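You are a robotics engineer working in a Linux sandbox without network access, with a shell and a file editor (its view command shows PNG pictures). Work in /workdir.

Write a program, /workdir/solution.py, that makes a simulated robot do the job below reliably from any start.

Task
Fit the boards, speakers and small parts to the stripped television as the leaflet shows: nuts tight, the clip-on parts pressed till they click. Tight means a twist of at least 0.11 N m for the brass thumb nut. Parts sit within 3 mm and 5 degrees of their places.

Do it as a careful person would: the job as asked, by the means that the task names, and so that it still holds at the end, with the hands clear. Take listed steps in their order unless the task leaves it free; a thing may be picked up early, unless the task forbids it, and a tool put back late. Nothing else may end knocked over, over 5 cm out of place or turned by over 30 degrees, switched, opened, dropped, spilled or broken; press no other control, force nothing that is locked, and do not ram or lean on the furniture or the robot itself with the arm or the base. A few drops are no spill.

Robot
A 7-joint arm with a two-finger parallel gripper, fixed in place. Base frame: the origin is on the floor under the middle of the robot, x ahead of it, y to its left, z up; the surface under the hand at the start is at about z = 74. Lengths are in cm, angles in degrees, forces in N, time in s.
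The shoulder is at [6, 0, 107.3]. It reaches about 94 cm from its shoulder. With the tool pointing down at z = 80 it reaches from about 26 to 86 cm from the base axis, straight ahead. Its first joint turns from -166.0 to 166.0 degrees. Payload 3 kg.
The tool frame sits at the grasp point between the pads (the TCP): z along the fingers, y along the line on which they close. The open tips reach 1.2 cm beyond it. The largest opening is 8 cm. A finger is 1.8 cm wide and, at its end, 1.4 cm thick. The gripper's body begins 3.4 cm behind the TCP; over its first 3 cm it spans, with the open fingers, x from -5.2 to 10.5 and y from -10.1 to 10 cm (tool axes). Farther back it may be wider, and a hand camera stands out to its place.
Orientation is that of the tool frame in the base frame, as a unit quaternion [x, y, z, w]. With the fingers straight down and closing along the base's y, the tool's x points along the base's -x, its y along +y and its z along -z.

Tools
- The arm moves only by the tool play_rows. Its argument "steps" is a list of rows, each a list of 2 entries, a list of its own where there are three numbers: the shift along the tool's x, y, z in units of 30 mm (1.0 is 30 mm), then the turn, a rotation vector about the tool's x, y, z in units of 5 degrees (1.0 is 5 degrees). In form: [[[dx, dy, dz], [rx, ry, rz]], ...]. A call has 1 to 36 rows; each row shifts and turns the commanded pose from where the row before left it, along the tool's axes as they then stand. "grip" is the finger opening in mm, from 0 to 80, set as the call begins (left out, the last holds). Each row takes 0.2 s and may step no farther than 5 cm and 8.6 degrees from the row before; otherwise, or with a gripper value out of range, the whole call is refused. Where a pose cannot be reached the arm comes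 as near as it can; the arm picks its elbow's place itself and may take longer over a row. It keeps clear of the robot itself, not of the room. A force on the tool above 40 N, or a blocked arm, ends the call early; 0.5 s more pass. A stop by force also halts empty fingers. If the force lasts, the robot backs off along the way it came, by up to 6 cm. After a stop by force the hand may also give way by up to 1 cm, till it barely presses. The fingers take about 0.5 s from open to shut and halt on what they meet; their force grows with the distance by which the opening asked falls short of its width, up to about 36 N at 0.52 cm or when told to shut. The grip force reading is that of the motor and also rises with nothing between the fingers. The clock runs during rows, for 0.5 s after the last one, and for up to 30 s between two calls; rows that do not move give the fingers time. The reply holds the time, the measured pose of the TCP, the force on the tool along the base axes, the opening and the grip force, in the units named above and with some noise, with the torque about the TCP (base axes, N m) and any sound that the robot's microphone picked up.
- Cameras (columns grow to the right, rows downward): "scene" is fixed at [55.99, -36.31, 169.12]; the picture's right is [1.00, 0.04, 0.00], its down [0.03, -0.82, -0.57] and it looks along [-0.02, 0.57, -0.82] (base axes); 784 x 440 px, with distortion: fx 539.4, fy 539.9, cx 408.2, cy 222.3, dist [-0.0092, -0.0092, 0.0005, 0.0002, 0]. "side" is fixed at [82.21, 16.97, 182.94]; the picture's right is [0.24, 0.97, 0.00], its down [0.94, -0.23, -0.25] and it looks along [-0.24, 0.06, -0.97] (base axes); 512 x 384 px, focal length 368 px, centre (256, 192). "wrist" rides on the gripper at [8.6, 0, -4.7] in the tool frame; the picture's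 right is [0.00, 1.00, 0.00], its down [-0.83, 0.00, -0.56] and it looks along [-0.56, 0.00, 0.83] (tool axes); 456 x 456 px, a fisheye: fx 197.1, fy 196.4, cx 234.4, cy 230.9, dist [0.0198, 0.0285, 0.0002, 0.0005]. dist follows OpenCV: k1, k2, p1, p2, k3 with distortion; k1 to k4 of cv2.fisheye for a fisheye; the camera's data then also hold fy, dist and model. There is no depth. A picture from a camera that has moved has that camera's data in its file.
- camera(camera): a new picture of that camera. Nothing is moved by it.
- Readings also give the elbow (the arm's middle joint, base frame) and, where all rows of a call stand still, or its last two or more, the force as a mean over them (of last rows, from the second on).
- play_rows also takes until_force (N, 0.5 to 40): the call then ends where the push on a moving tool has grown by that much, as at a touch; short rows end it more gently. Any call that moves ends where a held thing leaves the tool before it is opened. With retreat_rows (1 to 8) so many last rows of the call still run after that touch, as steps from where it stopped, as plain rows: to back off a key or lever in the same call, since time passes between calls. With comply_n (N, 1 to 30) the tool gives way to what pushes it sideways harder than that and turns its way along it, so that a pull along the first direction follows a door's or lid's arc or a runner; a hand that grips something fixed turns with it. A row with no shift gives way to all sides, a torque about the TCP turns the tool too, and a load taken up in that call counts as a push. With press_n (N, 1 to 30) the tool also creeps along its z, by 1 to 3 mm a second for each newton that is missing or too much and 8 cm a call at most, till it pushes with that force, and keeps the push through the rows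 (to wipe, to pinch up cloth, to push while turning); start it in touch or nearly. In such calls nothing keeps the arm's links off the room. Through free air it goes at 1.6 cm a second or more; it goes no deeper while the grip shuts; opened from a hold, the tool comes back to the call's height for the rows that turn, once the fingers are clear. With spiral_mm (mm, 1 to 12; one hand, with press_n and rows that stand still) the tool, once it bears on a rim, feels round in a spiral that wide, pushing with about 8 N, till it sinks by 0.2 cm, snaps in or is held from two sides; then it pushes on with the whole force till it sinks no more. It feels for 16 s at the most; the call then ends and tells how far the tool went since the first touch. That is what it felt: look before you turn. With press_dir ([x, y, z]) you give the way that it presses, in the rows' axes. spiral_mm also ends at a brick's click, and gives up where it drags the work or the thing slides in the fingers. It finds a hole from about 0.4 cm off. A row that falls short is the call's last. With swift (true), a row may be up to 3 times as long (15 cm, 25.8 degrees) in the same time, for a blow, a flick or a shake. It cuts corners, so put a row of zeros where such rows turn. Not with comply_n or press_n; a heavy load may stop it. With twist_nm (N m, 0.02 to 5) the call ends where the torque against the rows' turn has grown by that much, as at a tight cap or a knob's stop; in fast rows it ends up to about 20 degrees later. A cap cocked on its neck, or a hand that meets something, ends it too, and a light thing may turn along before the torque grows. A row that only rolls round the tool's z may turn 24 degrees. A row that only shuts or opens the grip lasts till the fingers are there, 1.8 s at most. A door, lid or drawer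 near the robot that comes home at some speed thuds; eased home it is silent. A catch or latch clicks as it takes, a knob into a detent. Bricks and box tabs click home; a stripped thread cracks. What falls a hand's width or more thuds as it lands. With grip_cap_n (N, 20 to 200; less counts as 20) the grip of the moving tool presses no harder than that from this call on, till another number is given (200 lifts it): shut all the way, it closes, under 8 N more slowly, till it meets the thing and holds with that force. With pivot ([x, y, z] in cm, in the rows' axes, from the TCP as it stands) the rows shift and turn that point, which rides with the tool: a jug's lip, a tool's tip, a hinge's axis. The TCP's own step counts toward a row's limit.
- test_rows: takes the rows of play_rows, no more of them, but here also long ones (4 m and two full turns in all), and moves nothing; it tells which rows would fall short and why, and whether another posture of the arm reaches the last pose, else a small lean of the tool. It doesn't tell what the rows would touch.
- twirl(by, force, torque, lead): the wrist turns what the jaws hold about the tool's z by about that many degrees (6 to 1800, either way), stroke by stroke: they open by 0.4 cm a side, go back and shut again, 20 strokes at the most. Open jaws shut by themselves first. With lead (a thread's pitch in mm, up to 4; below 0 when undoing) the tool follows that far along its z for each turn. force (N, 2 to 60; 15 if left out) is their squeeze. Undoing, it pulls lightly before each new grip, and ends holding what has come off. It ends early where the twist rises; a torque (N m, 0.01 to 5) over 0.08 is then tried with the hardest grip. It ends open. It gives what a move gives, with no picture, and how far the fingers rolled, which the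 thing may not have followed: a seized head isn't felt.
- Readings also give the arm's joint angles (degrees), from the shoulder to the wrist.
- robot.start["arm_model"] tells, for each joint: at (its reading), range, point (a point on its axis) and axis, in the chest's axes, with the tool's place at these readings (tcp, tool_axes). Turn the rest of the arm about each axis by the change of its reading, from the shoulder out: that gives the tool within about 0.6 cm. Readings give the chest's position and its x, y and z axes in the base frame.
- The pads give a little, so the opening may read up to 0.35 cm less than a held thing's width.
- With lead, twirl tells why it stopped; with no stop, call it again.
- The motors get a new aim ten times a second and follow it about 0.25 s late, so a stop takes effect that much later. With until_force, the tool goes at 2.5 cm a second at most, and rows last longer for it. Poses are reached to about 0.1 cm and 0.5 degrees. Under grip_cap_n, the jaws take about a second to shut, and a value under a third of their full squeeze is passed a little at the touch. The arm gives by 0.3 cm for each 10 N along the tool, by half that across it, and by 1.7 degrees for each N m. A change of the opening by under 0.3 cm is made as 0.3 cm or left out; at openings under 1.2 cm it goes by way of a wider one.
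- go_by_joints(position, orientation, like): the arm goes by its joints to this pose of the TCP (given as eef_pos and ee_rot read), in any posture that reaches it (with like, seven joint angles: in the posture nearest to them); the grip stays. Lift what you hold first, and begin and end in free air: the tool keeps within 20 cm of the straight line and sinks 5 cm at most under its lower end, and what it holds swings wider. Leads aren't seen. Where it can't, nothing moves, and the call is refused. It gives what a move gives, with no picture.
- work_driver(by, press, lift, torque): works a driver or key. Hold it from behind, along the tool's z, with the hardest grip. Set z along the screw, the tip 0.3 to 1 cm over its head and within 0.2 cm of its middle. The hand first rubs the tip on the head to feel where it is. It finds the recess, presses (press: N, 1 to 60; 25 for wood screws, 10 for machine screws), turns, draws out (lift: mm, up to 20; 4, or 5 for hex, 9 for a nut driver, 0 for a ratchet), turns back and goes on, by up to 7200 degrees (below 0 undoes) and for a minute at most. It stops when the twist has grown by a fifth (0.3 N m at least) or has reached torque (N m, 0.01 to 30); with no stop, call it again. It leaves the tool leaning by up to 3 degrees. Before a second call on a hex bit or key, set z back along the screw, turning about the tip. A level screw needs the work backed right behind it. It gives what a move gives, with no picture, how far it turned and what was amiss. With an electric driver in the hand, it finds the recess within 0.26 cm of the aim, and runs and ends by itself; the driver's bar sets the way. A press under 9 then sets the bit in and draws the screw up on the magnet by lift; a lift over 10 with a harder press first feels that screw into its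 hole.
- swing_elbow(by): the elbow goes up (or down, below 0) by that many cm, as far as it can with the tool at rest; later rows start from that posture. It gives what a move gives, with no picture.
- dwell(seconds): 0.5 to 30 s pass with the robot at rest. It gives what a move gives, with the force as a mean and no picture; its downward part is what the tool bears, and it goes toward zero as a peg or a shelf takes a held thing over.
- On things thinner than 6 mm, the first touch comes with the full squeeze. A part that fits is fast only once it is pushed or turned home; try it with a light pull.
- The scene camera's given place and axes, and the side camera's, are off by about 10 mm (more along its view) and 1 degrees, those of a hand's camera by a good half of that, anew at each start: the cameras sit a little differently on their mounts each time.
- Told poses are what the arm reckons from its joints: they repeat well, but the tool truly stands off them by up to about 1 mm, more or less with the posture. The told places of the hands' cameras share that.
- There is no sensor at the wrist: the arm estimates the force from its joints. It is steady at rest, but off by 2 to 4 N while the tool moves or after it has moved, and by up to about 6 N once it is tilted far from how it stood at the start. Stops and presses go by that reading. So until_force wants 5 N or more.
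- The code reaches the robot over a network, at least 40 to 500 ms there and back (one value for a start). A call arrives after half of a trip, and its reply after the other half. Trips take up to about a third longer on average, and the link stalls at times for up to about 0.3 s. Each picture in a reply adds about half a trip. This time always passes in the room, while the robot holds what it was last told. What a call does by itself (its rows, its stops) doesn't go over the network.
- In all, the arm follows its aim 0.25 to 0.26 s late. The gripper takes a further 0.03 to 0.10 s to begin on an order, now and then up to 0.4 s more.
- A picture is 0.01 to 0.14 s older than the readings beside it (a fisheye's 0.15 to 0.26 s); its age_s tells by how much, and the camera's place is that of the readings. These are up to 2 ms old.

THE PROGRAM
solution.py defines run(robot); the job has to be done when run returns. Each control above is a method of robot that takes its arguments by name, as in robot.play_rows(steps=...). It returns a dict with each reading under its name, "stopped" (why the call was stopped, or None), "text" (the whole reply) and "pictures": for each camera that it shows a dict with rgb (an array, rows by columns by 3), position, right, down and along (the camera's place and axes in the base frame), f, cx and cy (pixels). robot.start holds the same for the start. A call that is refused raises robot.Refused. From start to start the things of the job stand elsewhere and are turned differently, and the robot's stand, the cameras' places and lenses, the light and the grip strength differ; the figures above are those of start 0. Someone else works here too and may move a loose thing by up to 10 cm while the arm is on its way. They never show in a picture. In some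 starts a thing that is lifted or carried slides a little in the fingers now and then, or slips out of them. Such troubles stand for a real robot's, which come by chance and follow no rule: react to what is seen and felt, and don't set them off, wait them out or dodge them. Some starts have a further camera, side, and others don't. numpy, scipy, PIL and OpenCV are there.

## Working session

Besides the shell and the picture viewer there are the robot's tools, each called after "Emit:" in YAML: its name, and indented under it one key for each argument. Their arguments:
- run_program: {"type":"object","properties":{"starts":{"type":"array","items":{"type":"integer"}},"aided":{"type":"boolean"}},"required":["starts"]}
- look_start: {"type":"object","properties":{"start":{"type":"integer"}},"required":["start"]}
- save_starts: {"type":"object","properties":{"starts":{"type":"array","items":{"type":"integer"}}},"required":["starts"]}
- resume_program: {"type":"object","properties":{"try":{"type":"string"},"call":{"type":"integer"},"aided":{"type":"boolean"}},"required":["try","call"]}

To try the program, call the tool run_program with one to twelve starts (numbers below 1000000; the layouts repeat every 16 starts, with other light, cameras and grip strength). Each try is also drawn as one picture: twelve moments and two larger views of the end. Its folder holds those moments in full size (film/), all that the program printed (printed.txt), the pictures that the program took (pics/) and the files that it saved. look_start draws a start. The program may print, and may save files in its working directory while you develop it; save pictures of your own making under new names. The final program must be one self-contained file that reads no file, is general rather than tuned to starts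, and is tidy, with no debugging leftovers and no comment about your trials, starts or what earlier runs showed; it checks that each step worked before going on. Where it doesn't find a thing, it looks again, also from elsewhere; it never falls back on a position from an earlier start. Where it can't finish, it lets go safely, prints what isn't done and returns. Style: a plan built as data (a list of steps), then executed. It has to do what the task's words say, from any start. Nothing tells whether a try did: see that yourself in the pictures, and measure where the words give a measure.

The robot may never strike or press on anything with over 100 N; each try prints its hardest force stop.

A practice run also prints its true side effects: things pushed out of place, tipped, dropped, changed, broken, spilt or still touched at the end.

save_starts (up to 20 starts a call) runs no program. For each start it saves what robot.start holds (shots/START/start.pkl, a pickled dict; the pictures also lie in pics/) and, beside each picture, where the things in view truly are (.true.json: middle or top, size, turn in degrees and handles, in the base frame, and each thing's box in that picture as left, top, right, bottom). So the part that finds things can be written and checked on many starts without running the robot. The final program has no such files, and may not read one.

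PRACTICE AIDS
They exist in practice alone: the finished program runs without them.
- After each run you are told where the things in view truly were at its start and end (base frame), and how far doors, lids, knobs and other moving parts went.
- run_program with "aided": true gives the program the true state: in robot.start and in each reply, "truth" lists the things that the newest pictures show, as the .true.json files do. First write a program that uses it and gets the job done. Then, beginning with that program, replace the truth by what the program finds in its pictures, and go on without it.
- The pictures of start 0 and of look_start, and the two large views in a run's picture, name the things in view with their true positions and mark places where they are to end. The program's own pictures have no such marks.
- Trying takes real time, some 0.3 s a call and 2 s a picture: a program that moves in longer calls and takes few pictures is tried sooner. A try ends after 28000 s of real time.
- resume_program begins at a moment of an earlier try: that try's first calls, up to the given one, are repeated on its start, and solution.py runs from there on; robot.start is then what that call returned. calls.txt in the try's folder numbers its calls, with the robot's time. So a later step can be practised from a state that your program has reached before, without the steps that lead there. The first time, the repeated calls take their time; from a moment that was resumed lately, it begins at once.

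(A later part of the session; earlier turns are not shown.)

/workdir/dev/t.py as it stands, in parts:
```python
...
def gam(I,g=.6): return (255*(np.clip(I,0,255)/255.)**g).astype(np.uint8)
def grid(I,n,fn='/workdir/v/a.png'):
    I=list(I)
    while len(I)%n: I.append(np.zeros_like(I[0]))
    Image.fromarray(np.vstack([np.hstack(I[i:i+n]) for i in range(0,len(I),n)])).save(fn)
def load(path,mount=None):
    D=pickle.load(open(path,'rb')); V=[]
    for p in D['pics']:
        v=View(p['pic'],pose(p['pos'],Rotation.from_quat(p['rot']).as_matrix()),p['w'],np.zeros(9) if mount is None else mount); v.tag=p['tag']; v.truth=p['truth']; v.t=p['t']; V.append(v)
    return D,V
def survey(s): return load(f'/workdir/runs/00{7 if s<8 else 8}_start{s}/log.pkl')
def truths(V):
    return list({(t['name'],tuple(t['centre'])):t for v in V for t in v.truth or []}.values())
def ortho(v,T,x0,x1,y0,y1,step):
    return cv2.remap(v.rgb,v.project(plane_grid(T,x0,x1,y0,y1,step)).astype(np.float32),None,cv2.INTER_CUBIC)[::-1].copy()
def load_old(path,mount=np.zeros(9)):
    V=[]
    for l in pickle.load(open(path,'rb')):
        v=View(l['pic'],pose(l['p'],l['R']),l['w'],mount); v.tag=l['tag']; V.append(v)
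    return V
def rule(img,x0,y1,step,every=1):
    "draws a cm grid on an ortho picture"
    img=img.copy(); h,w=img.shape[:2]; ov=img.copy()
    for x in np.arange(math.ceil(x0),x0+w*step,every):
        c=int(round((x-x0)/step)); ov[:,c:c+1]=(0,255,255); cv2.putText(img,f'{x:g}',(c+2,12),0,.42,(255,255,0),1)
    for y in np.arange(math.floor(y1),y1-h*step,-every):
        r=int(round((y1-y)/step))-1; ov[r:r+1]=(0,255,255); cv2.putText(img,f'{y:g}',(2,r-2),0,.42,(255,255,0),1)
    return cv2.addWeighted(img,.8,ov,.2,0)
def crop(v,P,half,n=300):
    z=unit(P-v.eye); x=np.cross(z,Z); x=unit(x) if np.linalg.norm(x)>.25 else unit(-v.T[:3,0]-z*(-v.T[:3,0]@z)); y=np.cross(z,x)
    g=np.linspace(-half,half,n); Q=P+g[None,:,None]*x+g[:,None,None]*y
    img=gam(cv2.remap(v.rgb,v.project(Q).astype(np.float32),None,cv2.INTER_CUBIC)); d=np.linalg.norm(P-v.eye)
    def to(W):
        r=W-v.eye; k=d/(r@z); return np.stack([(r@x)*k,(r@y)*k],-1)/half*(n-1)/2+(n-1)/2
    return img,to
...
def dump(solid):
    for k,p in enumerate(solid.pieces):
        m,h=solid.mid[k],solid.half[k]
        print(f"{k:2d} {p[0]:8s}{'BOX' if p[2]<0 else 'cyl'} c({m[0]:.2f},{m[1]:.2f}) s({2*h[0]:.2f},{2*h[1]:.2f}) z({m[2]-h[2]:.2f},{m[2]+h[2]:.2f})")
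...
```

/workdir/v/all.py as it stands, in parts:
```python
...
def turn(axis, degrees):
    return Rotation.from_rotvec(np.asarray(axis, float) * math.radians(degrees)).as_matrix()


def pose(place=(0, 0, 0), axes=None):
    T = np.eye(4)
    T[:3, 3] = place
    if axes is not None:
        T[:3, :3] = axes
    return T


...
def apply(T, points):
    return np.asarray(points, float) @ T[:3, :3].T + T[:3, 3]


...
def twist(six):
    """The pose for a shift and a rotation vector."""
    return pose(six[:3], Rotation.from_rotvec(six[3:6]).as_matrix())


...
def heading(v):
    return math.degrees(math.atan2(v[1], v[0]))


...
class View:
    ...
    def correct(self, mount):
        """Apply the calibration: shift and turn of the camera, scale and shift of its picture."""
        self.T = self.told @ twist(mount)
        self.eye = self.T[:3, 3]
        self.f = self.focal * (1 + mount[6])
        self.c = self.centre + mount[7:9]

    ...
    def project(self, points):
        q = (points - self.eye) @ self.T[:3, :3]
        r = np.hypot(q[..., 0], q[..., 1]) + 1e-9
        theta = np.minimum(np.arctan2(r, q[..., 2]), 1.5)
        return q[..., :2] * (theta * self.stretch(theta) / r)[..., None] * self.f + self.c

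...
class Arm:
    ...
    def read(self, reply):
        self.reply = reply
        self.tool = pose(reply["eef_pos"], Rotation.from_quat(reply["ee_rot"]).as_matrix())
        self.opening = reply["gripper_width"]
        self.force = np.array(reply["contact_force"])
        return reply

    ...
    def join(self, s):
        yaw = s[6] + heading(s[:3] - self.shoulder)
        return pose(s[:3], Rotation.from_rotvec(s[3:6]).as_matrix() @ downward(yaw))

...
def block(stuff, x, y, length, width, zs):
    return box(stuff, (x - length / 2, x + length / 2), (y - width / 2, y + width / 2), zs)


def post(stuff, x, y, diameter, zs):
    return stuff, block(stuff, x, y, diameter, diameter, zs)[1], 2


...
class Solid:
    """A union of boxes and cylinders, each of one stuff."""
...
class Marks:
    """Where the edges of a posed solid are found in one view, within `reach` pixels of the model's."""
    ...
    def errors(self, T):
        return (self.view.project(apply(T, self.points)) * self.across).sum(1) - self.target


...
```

View /workdir/v/a.png

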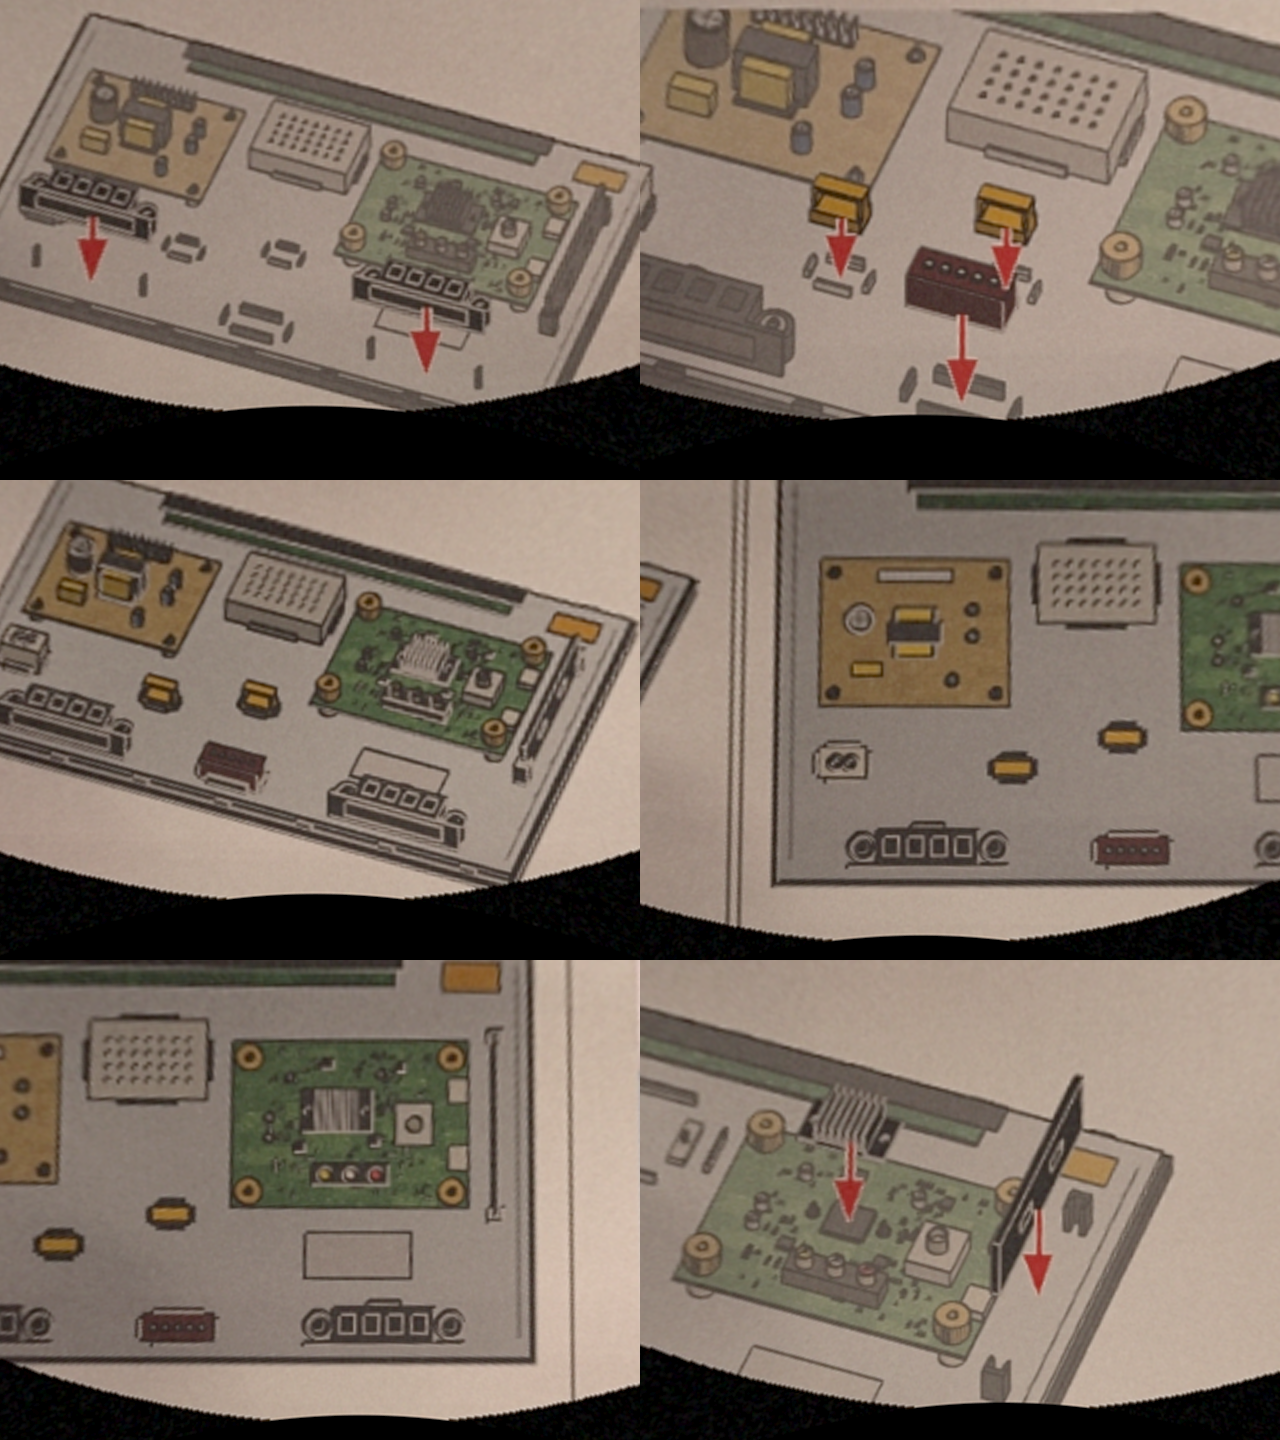

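```bash
cd /workdir; cat > /tmp/a.py <<'E'
exec(open('/workdir/dev/t.py').read())
V=load_old('runs/006_start0/log.pkl')
print([v.tag for v in V])
S,Q=pickle.load(open('v/tv.pkl','rb')); print(Q[0])
for v in V: v.correct(Q[0][1])
C=Solid(S)
I=[]
TV=Q[0][0]
for name,p,h in (('post',(18.7,-3.5,1),1.6),('key',(0.1,-10.3,.3),3.2),('inl',(-17,-5.3,.3),2.4),('sad',(-7,-5.5,.2),2),('tim',(-2,5.5,.2),4.5)):
    P=apply(TV,p); c=sorted([v for v in V[:24] if np.linalg.norm(v.project(P)-v.c)<200 and v.project(P)[1]<330],key=lambda v:np.linalg.norm(v.eye-P))
    for v in c[:4]: I.append(crop(v,P,h,300)[0])
grid(I,4)
E
python /tmp/a.py
```

```text
['cal135', 'cal180', 'cal225', 'cal270', 'cal315', 'calt0', 'calt1', 'calt2', 'calt3', 'tv-17_-11', 'tv-8.5_-11', 'tv0_-11', 'tv8.5_-11', 'tv17_-11', 'tv17_-3', 'tv8.5_-3', 'tv0_-3', 'tv-8.5_-3', 'tv-17_-3', 'tv-17_3', 'tv-8.5_3', 'tv0_3', 'tv8.5_3', 'tv17_3', 'main2', 'main3', 'plate1', 'plate2', 'plate3', 'plate6', 'sink1', 'sink2', 'sink3', 'spkb0', 'spkb1', 'spkb2', 'spkb3', 'spkb6', 'nut0', 'nut1', 'nut2', 'nut3', 'nut5', 'spacer2', 'spacer3', 'spacer5', 'saddle2', 'saddle3', 'saddle5', 'spk3', 'spk5', 'shield3', 'shield6', 'supply1', 'supply2', 'supply3', 'supply6', 'timing0', 'timing1', 'timing2', 'timing3', 'timing5', 'inlet2', 'inlet3', 'inlet5', 'key2', 'key3', 'key5']
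[array([[ 0.707,  0.707,  0.001, 58.065],
       [-0.707,  0.707, -0.002, 34.281],
       [-0.001,  0.001,  1.   , 76.274],
       [ 0.   ,  0.   ,  0.   ,  1.   ]]), array([-0.255, -0.137,  0.313,  0.004, -0.003, -0.003, -0.004, -0.93 ,  0.217])]
```

View /workdir/v/a.png

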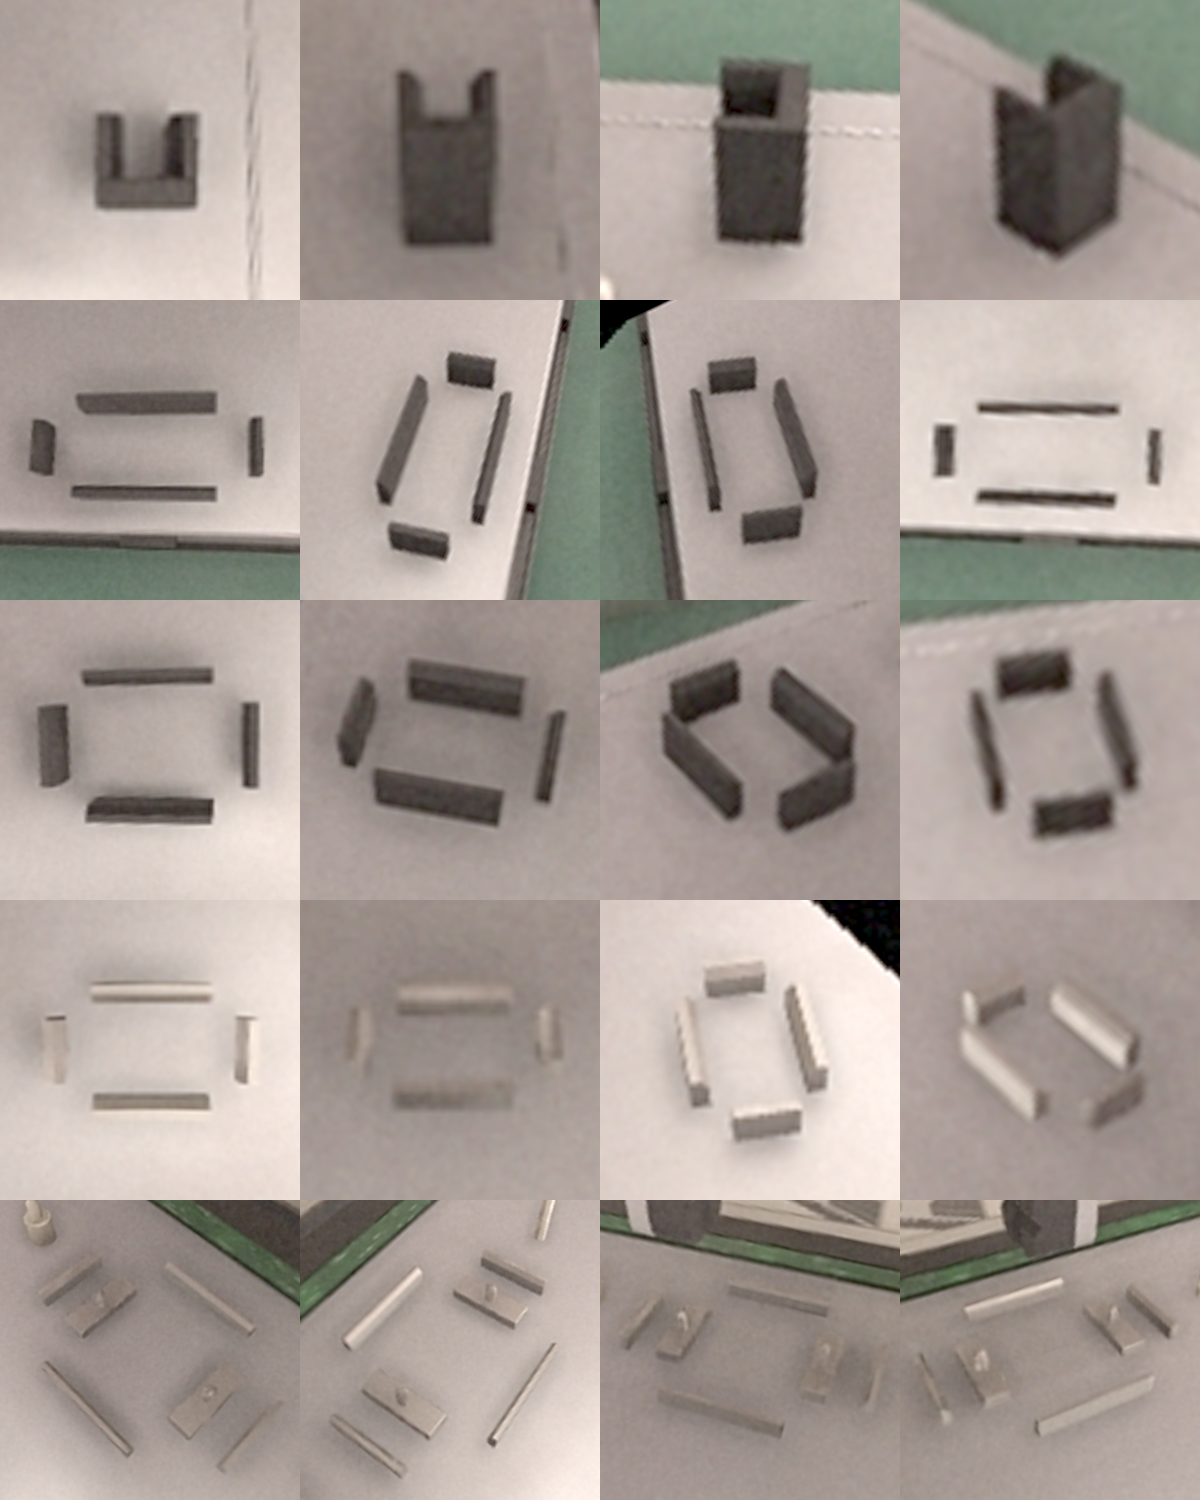

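```bash
cd /workdir; cat >> dev/t.py <<'E'
def joint_fit(make,P,sets,reach,tol,sig=.15,msig=None,psig=None,spacing=2.5,verbose=False):
    """make(P)->Solid; P dict of shape numbers; sets: dicts V,T,mount[,x0,others,z]. One linearisation."""
    names=list(P); S=make(P); n=len(names)
    dS=[]
    for k in names:
        S2=make({**P,k:P[k]+.01}); dS.append(np.hstack([S2.mid-S.mid,S2.half-S.half])/.01)
    dS=np.array(dS).reshape(n,len(S.mid),6)
    msig=np.array([.6,.6,.6,.012,.012,.012,.004,1.5,1.5]) if msig is None else np.array(msig)
    psig=np.array([2,2,.5,.002,.002,.05]) if psig is None else np.array(psig)
    N=n+15*len(sets); Js=[];es=[];ws=[]
    for i,q in enumerate(sets):
        T=q['T']
        for v in q['V']:
            v.correct(q['mount']); m=Marks(v,S,T,q.get('others',[]),reach,spacing)
            if not len(m.points): continue
            W=apply(T,m.points); p0=v.project(W); e=m.errors(T)
            G=np.stack([((v.project(W+.001*T[:3,a])-p0)*m.across).sum(1)/.001 for a in range(3)],1)
            t=(m.points-S.mid[m.piece])/S.half[m.piece]
            J=np.zeros((len(e),n+15)); J[:,:n]=np.einsum('ik,nik->in',np.hstack([G,G*t]),dS[:,m.piece])
            J[:,n:n+3]=G; J[:,n+3:n+6]=np.cross(m.points,G)
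            for a in range(9):
                d=np.eye(9)[a]*1e-4; v.correct(q['mount']+d); J[:,n+6+a]=(m.errors(T)-e)/1e-4
            v.correct(q['mount']); Js.append((i,J,e,m.weight))
    sp=np.concatenate([[sig.get(k,sig['*']) if isinstance(sig,dict) else sig for k in names]]+[np.r_[q.get('psig',psig),msig] for q in sets])
    x0=np.concatenate([np.zeros(n)]+[np.r_[np.zeros(6),q['mount'] if msig[0]>.01 else np.zeros(9)] for q in sets]); x=np.zeros(N)
    for _ in range(7):
        H=np.diag(1/sp**2); g=(x+x0)/sp**2; R=[]
        for i,J,e,w in Js:
            ix=np.r_[:n,n+15*i:n+15*i+15]; r=e+J@x[ix]; ww=w/(1+(r/tol)**2)**2; R.append(r[w>.5])
            H[np.ix_(ix,ix)]+=J.T@(J*ww[:,None]); g[ix]+=J.T@(ww*r)
        x=x-np.linalg.solve(H,g)
    sd=np.sqrt(np.diag(np.linalg.inv(H)))
    for i,q in enumerate(sets):
        y=x[n+15*i:n+15*i+15]; q['T']=q['T']@twist(y[:6]); q['mount']=q['mount']+y[6:]
        for v in q['V']: v.correct(q['mount'])
    P={k:P[k]+x[j] for j,k in enumerate(names)}
    if verbose: print('med',round(np.median(abs(np.concatenate(R))),3),' '.join(f'{k}={P[k]:.2f}'+('?' if sd[j]>.03 else '') for j,k in enumerate(names)))
    return P
E
cat > dev/f_tv.py <<'E'
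exec(open('/workdir/dev/t.py').read())
def pk(stuff,x,y,l,w,h,wall,f): return ([block(stuff,x,y+s*(w+wall)/2,l*f,wall,(0,h)) for s in(-1,1)]+[block(stuff,x+s*(l+wall)/2,y,wall,w*f,(0,h)) for s in(-1,1)])
P=dict(L=41.3,W=24.8,cx=0,cy=.22,L2=41.55,W2=24.9,z2=-.5,ox=17.32,oy=10.72,ol=3.4,ow=1.8,gx=0,gy=10.84,gl=25.2,gw=1.66,gz=.15,hy=12.24,hl=26.5,hw=2.6,hz=.2,lx=10.56,ly=-6.19,ll=6.2,lw=2.7,
 kx=.03,ky=-10.35,kl=4.4,kw=1.8,kh=.6,wall=.22,f=.6,ix=-16.98,iy=-5.27,il=3,iw=2,
 s1x=-6.97,s1y=-5.53,s2x=-.44,s2y=-3.72,sl=2.4,sw=1.4,sh=.5,tx=-1.98,ty=5.48,tl=7.2,tw=5,th=.4,tp=2.2,tbl=.8,tbw=2.35,tbh=.4,tpd=.3,tph=.9,
 my=1.66,md=.4,mh=2,ky2=-10.05,kd=.4,kh2=1.6,ux=-12.75,uy=2.43,ud=.87,uh=1,ud2=.35,uh2=1.7,px=18.66,py=1.75,pl=5.6,po=1.0,pw=.22,pe=.3,pd=.85,ph=1.9)
def make(P):
    g=type('P',(),P)
    return Solid([block('steel',g.cx,g.cy,g.L,g.W,(g.z2,0)),block('black',g.cx,g.cy,g.L2,g.W2,(-1.6,g.z2)),block('orange',g.ox,g.oy,g.ol,g.ow,(-.1,.02)),
      block('green',g.gx,g.gy,g.gl,g.gw,(0,g.gz)),block('charcoal',g.gx,g.hy,g.hl,g.hw,(0,g.hz)),block('label',g.lx,g.ly,g.ll,g.lw,(-.1,.02))]
      +pk('black',g.kx,g.ky,g.kl,g.kw,g.kh,g.wall,g.f)+pk('black',g.ix,g.iy,g.il,g.iw,g.kh,g.wall,g.f)
      +pk('metal',g.s1x,g.s1y,g.sl,g.sw,g.sh,g.wall,g.f)+pk('metal',g.s2x,g.s2y,g.sl,g.sw,g.sh,g.wall,g.f)+pk('metal',g.tx,g.ty,g.tl,g.tw,g.th,g.wall,g.f)
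      +[p for s in(-1,1) for p in(block('metal',g.tx+s*g.tp,g.ty,g.tbl,g.tbw,(0,g.tbh)),post('metal',g.tx+s*g.tp,g.ty,g.tpd,(g.tbh,g.tph)))]
      +[post('metal',10+a*6,g.my+b*4,g.md,(0,g.mh)) for a in(-1,1) for b in(-1,1)]+[post('metal',x,g.ky2,g.kd,(0,g.kh2)) for x in(-16,-8,8,16)]
      +[p for a in(-1,1) for b in(-1,1) for p in(post('white',g.ux+a*4.8,g.uy+b*3.6,g.ud,(0,g.uh)),post('white',g.ux+a*4.8,g.uy+b*3.6,g.ud2,(g.uh,g.uh2)))]
      +[p for s in(-1,1) for p in [block('black',g.px,g.py+s*(g.pl-g.pe/2),g.po,g.pe,(0,g.ph))]+[block('black',g.px+a*(g.po-g.pw)/2,g.py+s*(g.pl-g.pd/2),g.pw,g.pd,(0,g.ph)) for a in(-1,1)]])
if __name__=='__main__':
  _,Q=pickle.load(open('v/tv.pkl','rb'))
  def level(T): return pose((*T[:2,3],76.42),turn(Z,heading(T[:3,0])))
  sets=[dict(V=load_old('runs/006_start0/log.pkl')[:24],T=level(Q[0][0]),mount=Q[0][1])]
  for q,s in zip(Q[1:],(1,3,5,8,10,13)):
    D,V=survey(s); sets.append(dict(V=V[2:5]+V[6:13],T=level(q[0]),mount=q[1]))
  for it,(r,tol) in enumerate(((4,1.5),(3,1),(2,.6),(2,.5),(2,.5),(2,.5))):
    t=time.time(); P=joint_fit(make,P,sets,r,tol,sig=.1,psig=[2,2,1e-4,1e-5,1e-5,.05],verbose=it>3); print(time.time()-t)
  for q in sets: print(q['T'][:3,3],round(heading(q['T'][:3,0]),2),q['mount']*[1,1,1,100,100,100,100,1,1])
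  pickle.dump((P,[(q['T'],q['mount']) for q in sets]),open('v/tv2.pkl','wb'))
E
python dev/f_tv.py
```

```text
5.2553229331970215
5.048649311065674
4.798426628112793
5.078824281692505
med 0.301 L=41.17 W=24.67 cx=-0.00 cy=0.22 L2=41.39 W2=24.67 z2=-0.31 ox=17.22 oy=10.59 ol=3.34 ow=1.72 gx=0.01 gy=10.84? gl=25.29 gw=1.67? gz=-0.02 hy=12.48 hl=26.60 hw=2.64 hz=0.05 lx=10.50 ly=-6.13 ll=6.20 lw=2.69 kx=0.00 ky=-10.34 kl=4.28 kw=1.68 kh=0.65 wall=0.25 f=0.67 ix=-17.01 iy=-5.24 il=2.89 iw=1.88 s1x=-6.99 s1y=-5.53 s2x=-0.49 s2y=-3.74 sl=2.25 sw=1.24 sh=0.35 tx=-2.00 ty=5.44 tl=7.02 tw=4.83 th=0.47 tp=2.19 tbl=0.81 tbw=2.36 tbh=0.37 tpd=0.13 tph=0.86 my=1.58 md=0.28 mh=1.79 ky2=-10.06 kd=0.14 kh2=1.60 ux=-12.80 uy=2.45 ud=0.89 uh=0.92 ud2=0.27 uh2=1.65 px=18.62 py=1.67 pl=5.82 po=0.97 pw=0.22 pe=0.28 pd=0.92 ph=1.73
5.114614248275757
med 0.303 L=41.17 W=24.67 cx=-0.00 cy=0.22 L2=41.39 W2=24.68 z2=-0.31 ox=17.22 oy=10.59 ol=3.34 ow=1.73 gx=0.01 gy=10.83? gl=25.25 gw=1.68? gz=-0.00 hy=12.48 hl=26.60 hw=2.64 hz=0.05 lx=10.50 ly=-6.13 ll=6.20 lw=2.69 kx=0.00 ky=-10.34 kl=4.28 kw=1.68 kh=0.64 wall=0.25 f=0.67 ix=-17.01 iy=-5.24 il=2.88 iw=1.88 s1x=-6.99 s1y=-5.53 s2x=-0.49 s2y=-3.74 sl=2.25 sw=1.24 sh=0.35 tx=-2.00 ty=5.44 tl=7.02 tw=4.83 th=0.47 tp=2.19 tbl=0.81 tbw=2.36 tbh=0.37 tpd=0.13 tph=0.85 my=1.58 md=0.28 mh=1.78 ky2=-10.06 kd=0.13 kh2=1.59 ux=-12.80 uy=2.45 ud=0.89 uh=0.92 ud2=0.28 uh2=1.64 px=18.62 py=1.67 pl=5.82 po=0.97 pw=0.23 pe=0.28 pd=0.92 ph=1.73
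5.180606126785278
[58.054 34.23  76.42 ] -44.99 [-0.248 -0.194  0.151  0.465 -0.434 -0.289  0.052 -1.166 -0.276]
[59.968  3.008 76.42 ] -90.05 [-0.152  0.308 -0.954 -0.134  0.274  0.417  0.094 -0.68  -0.395]
[50.827 41.121 76.42 ] -45.01 [-0.285  0.247 -0.913 -0.545  0.182 -0.103  0.202 -1.044 -0.735]
[50.992 40.983 76.42 ] -44.98 [ 0.262  0.361  0.011  0.248  0.808  0.089  0.125 -0.871 -0.442]
[47.487 30.352 76.42 ] -45.0 [ 0.128  0.269 -0.631  0.544  0.391  0.375  0.269 -0.786 -1.228]
[43.77  33.978 76.42 ] -44.99 [ 0.243  0.572 -0.359  0.867 -0.758 -0.378  0.081 -1.322 -0.641]
[54.474 30.563 76.42 ] -44.96 [-0.335 -0.025  0.588  0.804  0.339 -0.148  0.272 -1.288 -0.522]
```

```bash
cd /workdir; cat >> dev/t.py <<'E'
def close0():
    P,Q=pickle.load(open('/workdir/v/tv2.pkl','rb')); return load_old('/workdir/runs/006_start0/log.pkl',Q[0][1]),Q[0][0]@pose((0,.26,0)),Q[0][1]
def seeing(V,P,n=4,rmax=205):
    return sorted([v for v in V if np.linalg.norm(v.project(P)-v.c)<rmax and v.project(P)[1]<330],key=lambda v:np.linalg.norm(v.eye-P))[:n]
E
cat > /tmp/a.py <<'E'
exec(open('/workdir/dev/t.py').read())
V,TV,mount=close0()
tr=truths(survey(0)[1])
for t in tr:
    if any(k in t['name'] for k in('saddle','key','plate')): print(t)
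I=[]
for name,P,h in (('main',(85.7,17.1,76.3),8.5),('supply',(37.5,67.2,76.8),7)):
    for v in seeing(V,np.array(P),3): I.append(crop(v,np.array(P),h,500)[0])
grid(I,3)
E
python /tmp/a.py
```

```text
(no output)
```

View /workdir/v/a.png

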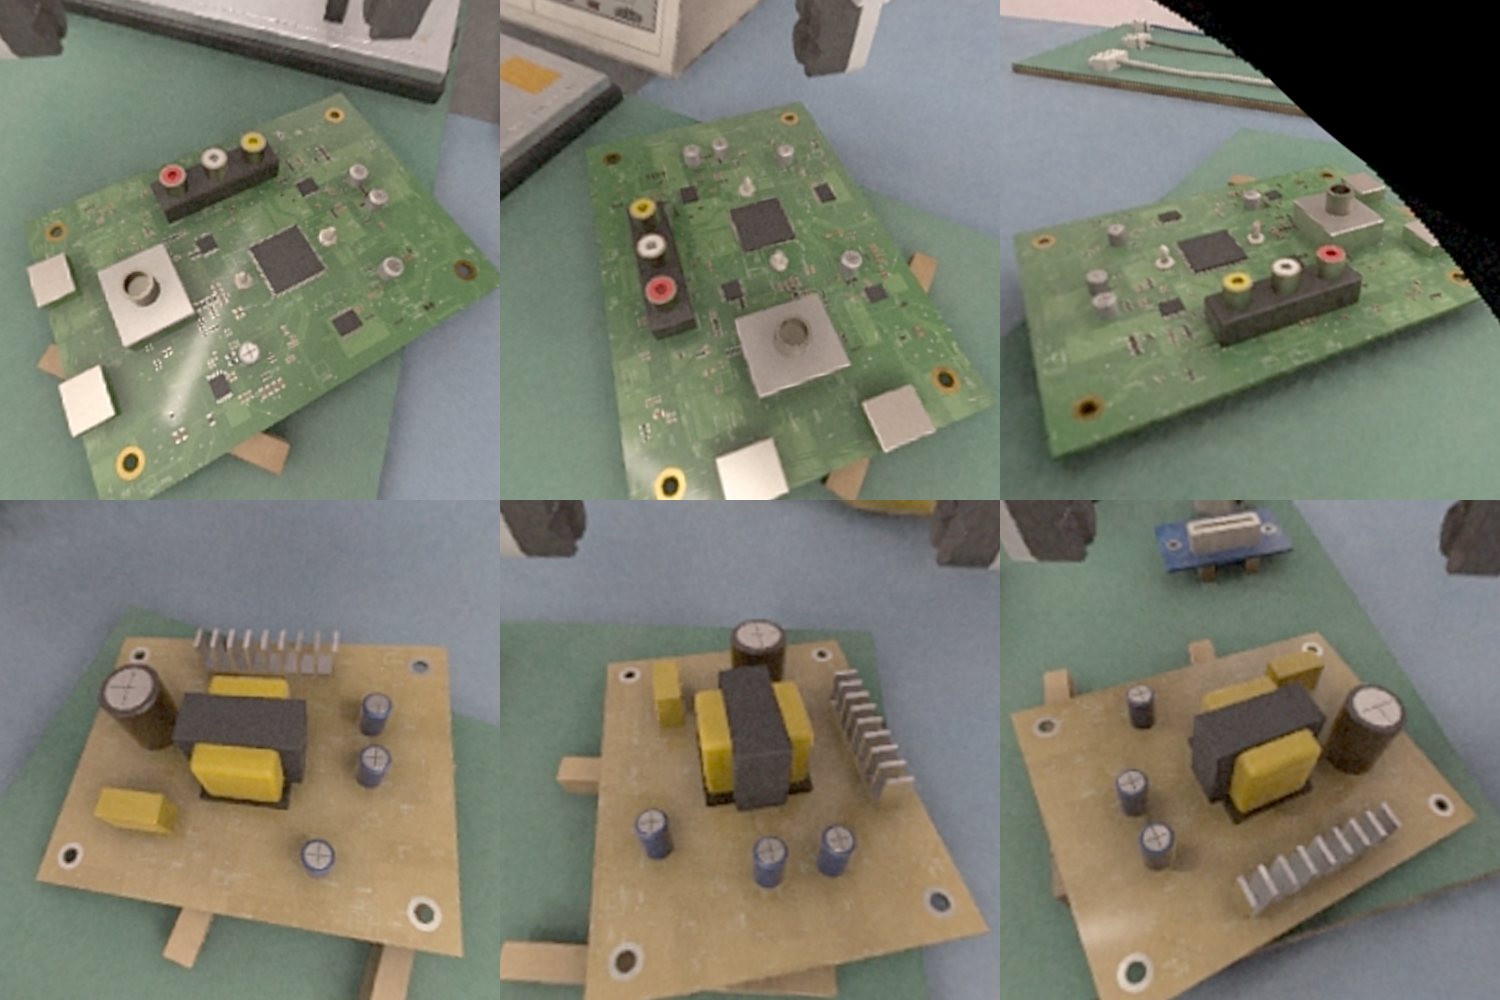

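```bash
cd /workdir; cat > /tmp/a.py <<'E'
exec(open('/workdir/dev/t.py').read())
V,TV,mount=close0(); V={v.tag:v for v in V}
T=pose((85.7,17.1,75.96),turn(Z,-87))
I=[rule(gam(ortho(V[t],T,-8,8,-6,6,.022)),-8,6,.022) for t in('main2','main3')]
T=pose((27.7,60.2,75.96),turn(Z,-45))
I+=[rule(gam(ortho(V[t],T,-4,4,-3,3,.011)),-4,3,.011) for t in('timing0','timing3')]
grid(I,2)
E
python /tmp/a.py
```

```text
(no output)
```

View /workdir/v/a.png

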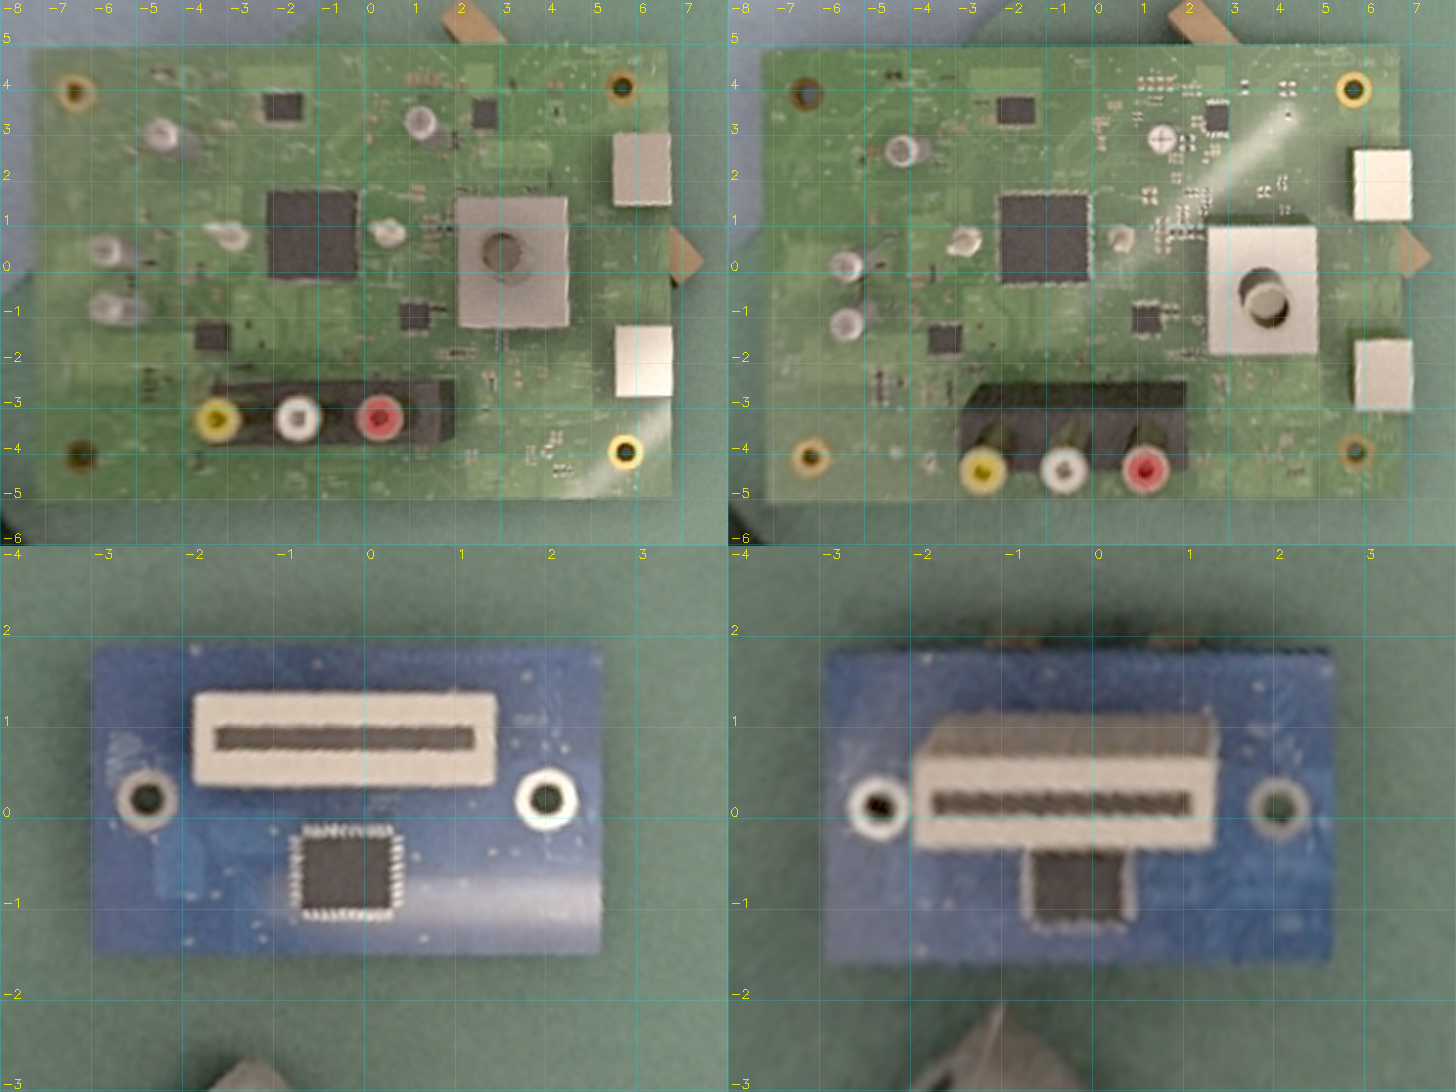

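```bash
cd /workdir; cat > /tmp/b.py <<'E'
exec(open('/workdir/dev/t.py').read())
V,TV,mount=close0()
def axis_hit(vs):  # where the views' aims meet
    A=sum(np.eye(3)-np.outer(d,d) for e,d in vs); b=sum((np.eye(3)-np.outer(d,d))@e for e,d in vs); return np.linalg.solve(A,b)
for n in('saddle','key','plate'):
    print(n,[(v.tag,v.eye.round(1),v.T[:3,2].round(2)) for v in V if v.tag.startswith(n)])
I=[]
for name,P,h in (('sink',(84.3,-5.6,75.3),2.8),('spkb',(59.5,-0.8,75.3),5.2),('spk',(29.1,48.1,76.0),5.2),('inlet',(23.3,57.8,75.7),2.2),('timing',(27.7,60.2,76.3),3.5)):
    for v in seeing(V,np.array(P),4): I.append(crop(v,np.array(P),h,340)[0])
grid(I,4,'v/b.png')
E
python /tmp/b.py; grep -n "saddle\|key\|plate" dev/e4.py | head -5; grep -i "saddle\|key\|plate" v/truth.txt | head -20
```

```text
saddle [('saddle2', array([29.7, 40.4, 84.3]), array([-0.39,  0.4 , -0.83])), ('saddle3', array([30.6, 47.2, 84.3]), array([-0.51, -0.23, -0.83])), ('saddle5', array([20.8, 48.6, 84.2]), array([ 0.39, -0.39, -0.83]))]
key [('key2', array([19.8, 50.8, 83.7]), array([-0.46,  0.32, -0.83])), ('key3', array([19.4, 57.7, 83.7]), array([-0.46, -0.32, -0.83])), ('key5', array([ 9.5, 57.3, 83.7]), array([ 0.45, -0.32, -0.83]))]
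plate [('plate1', array([72. , -5.2, 85.9]), array([ 0.55,  0.1 , -0.83])), ('plate2', array([78.1, -9.7, 85.9]), array([ 0.1 ,  0.55, -0.83])), ('plate3', array([84.3, -6.5, 85.9]), array([-0.48,  0.28, -0.83])), ('plate6', array([75. , -4.6, 85.9]), array([ 0.55,  0.1 , -0.83]))]
28:    part('plate',(79,-3.7),81.5,190)
33:    part('saddle',(25.2,44.4),80,245)
39:    part('key',(14.6,53.8),79.5,255)
```

View /workdir/v/b.png

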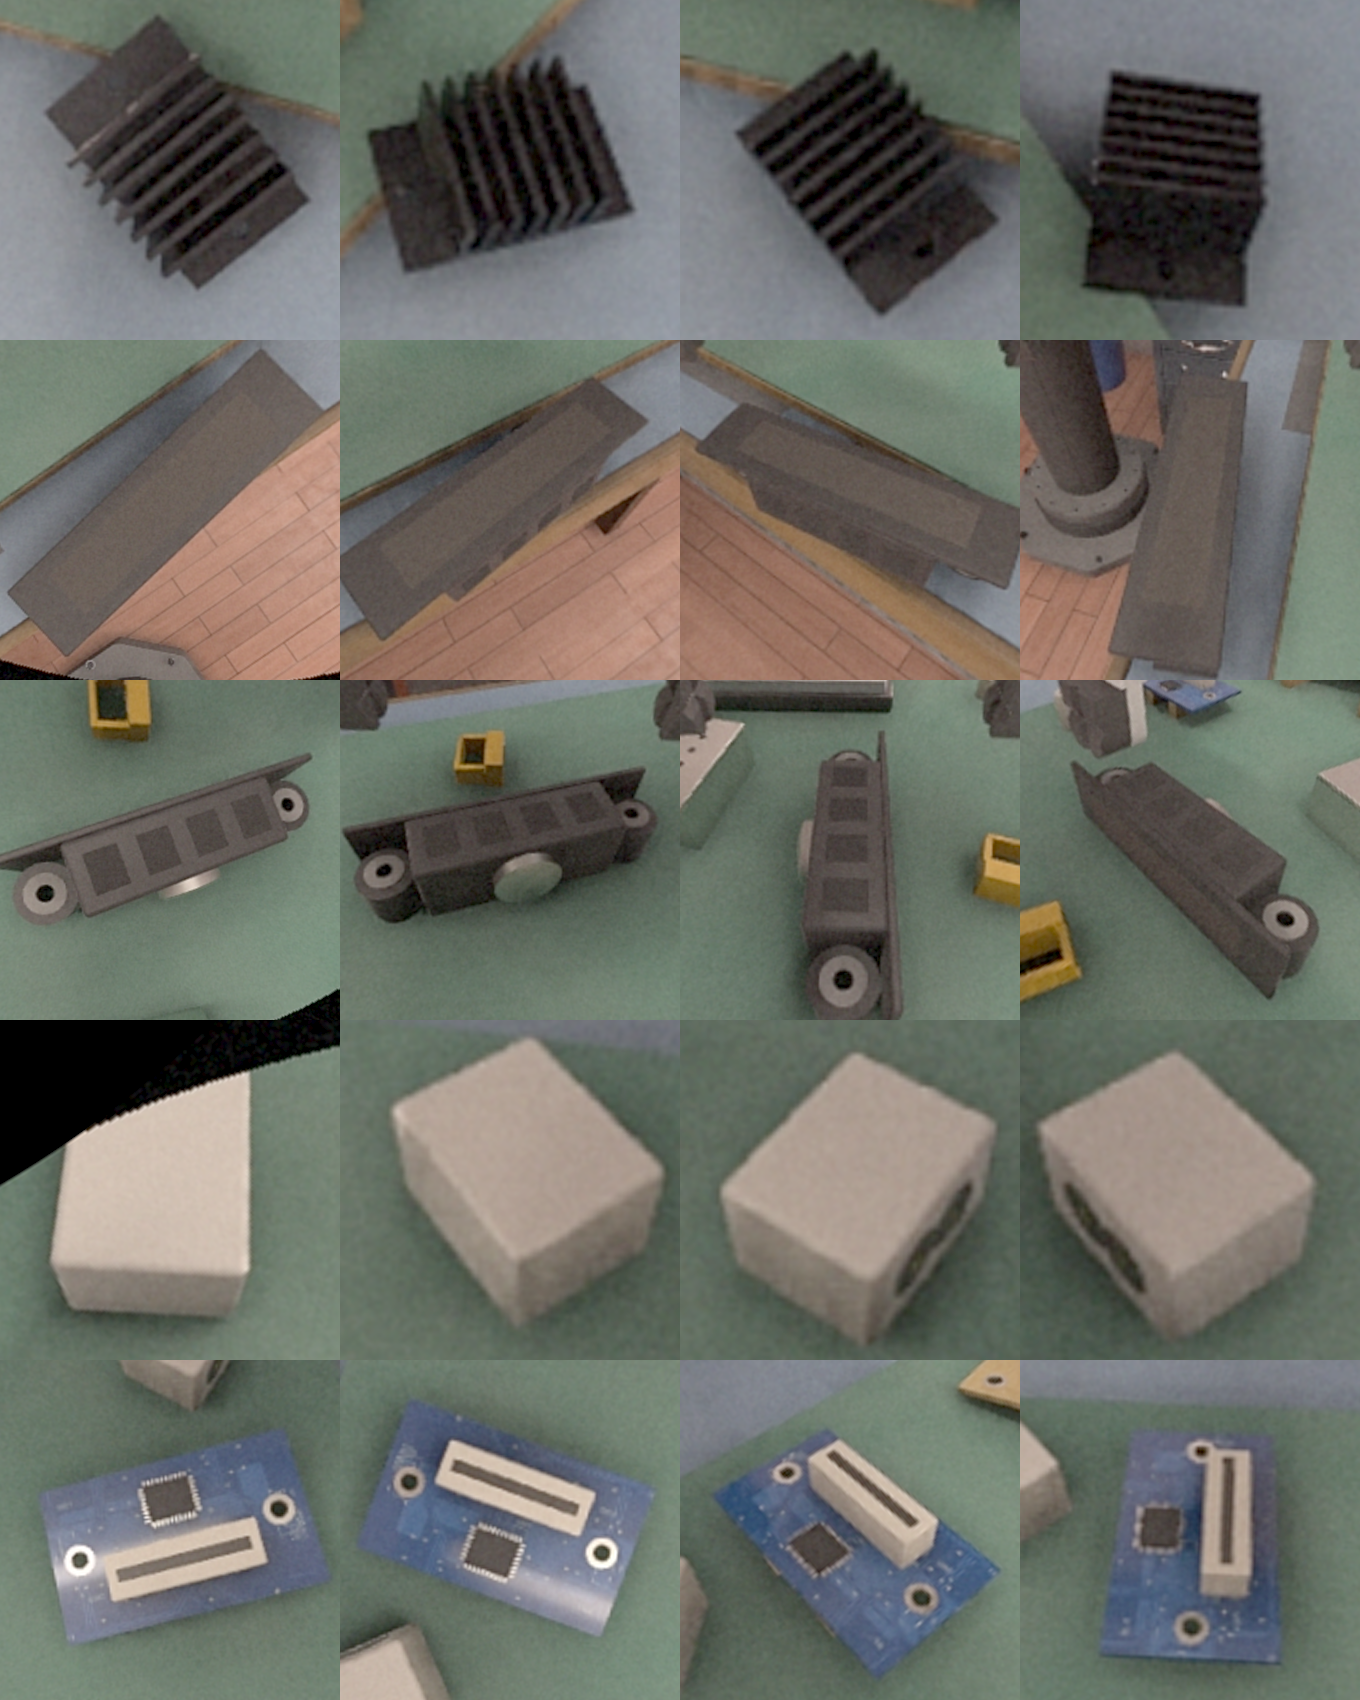

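```bash
cd /workdir; cat > /tmp/b.py <<'E'
exec(open('/workdir/dev/t.py').read())
V,TV,mount=close0()
I=[]
for name,P,h in (('plate',(79,-3.7,76.5),6.8),('saddle',(25.2,44.4,75.4),2),('key',(14.6,53.8,75),3),('shield',(37.5,51,75.8),4.6)):
    for v in seeing(V,np.array(P),4): I.append(crop(v,np.array(P),h,340)[0])
for P in ((46.8,22.5,75.5),(41.6,23.1,75.4)):
    for v in seeing(V,np.array(P),3)[::2]: I.append(crop(v,np.array(P),1.5,340)[0])
grid(I,4,'v/b.png')
E
python /tmp/b.py
```

```text
(no output)
```

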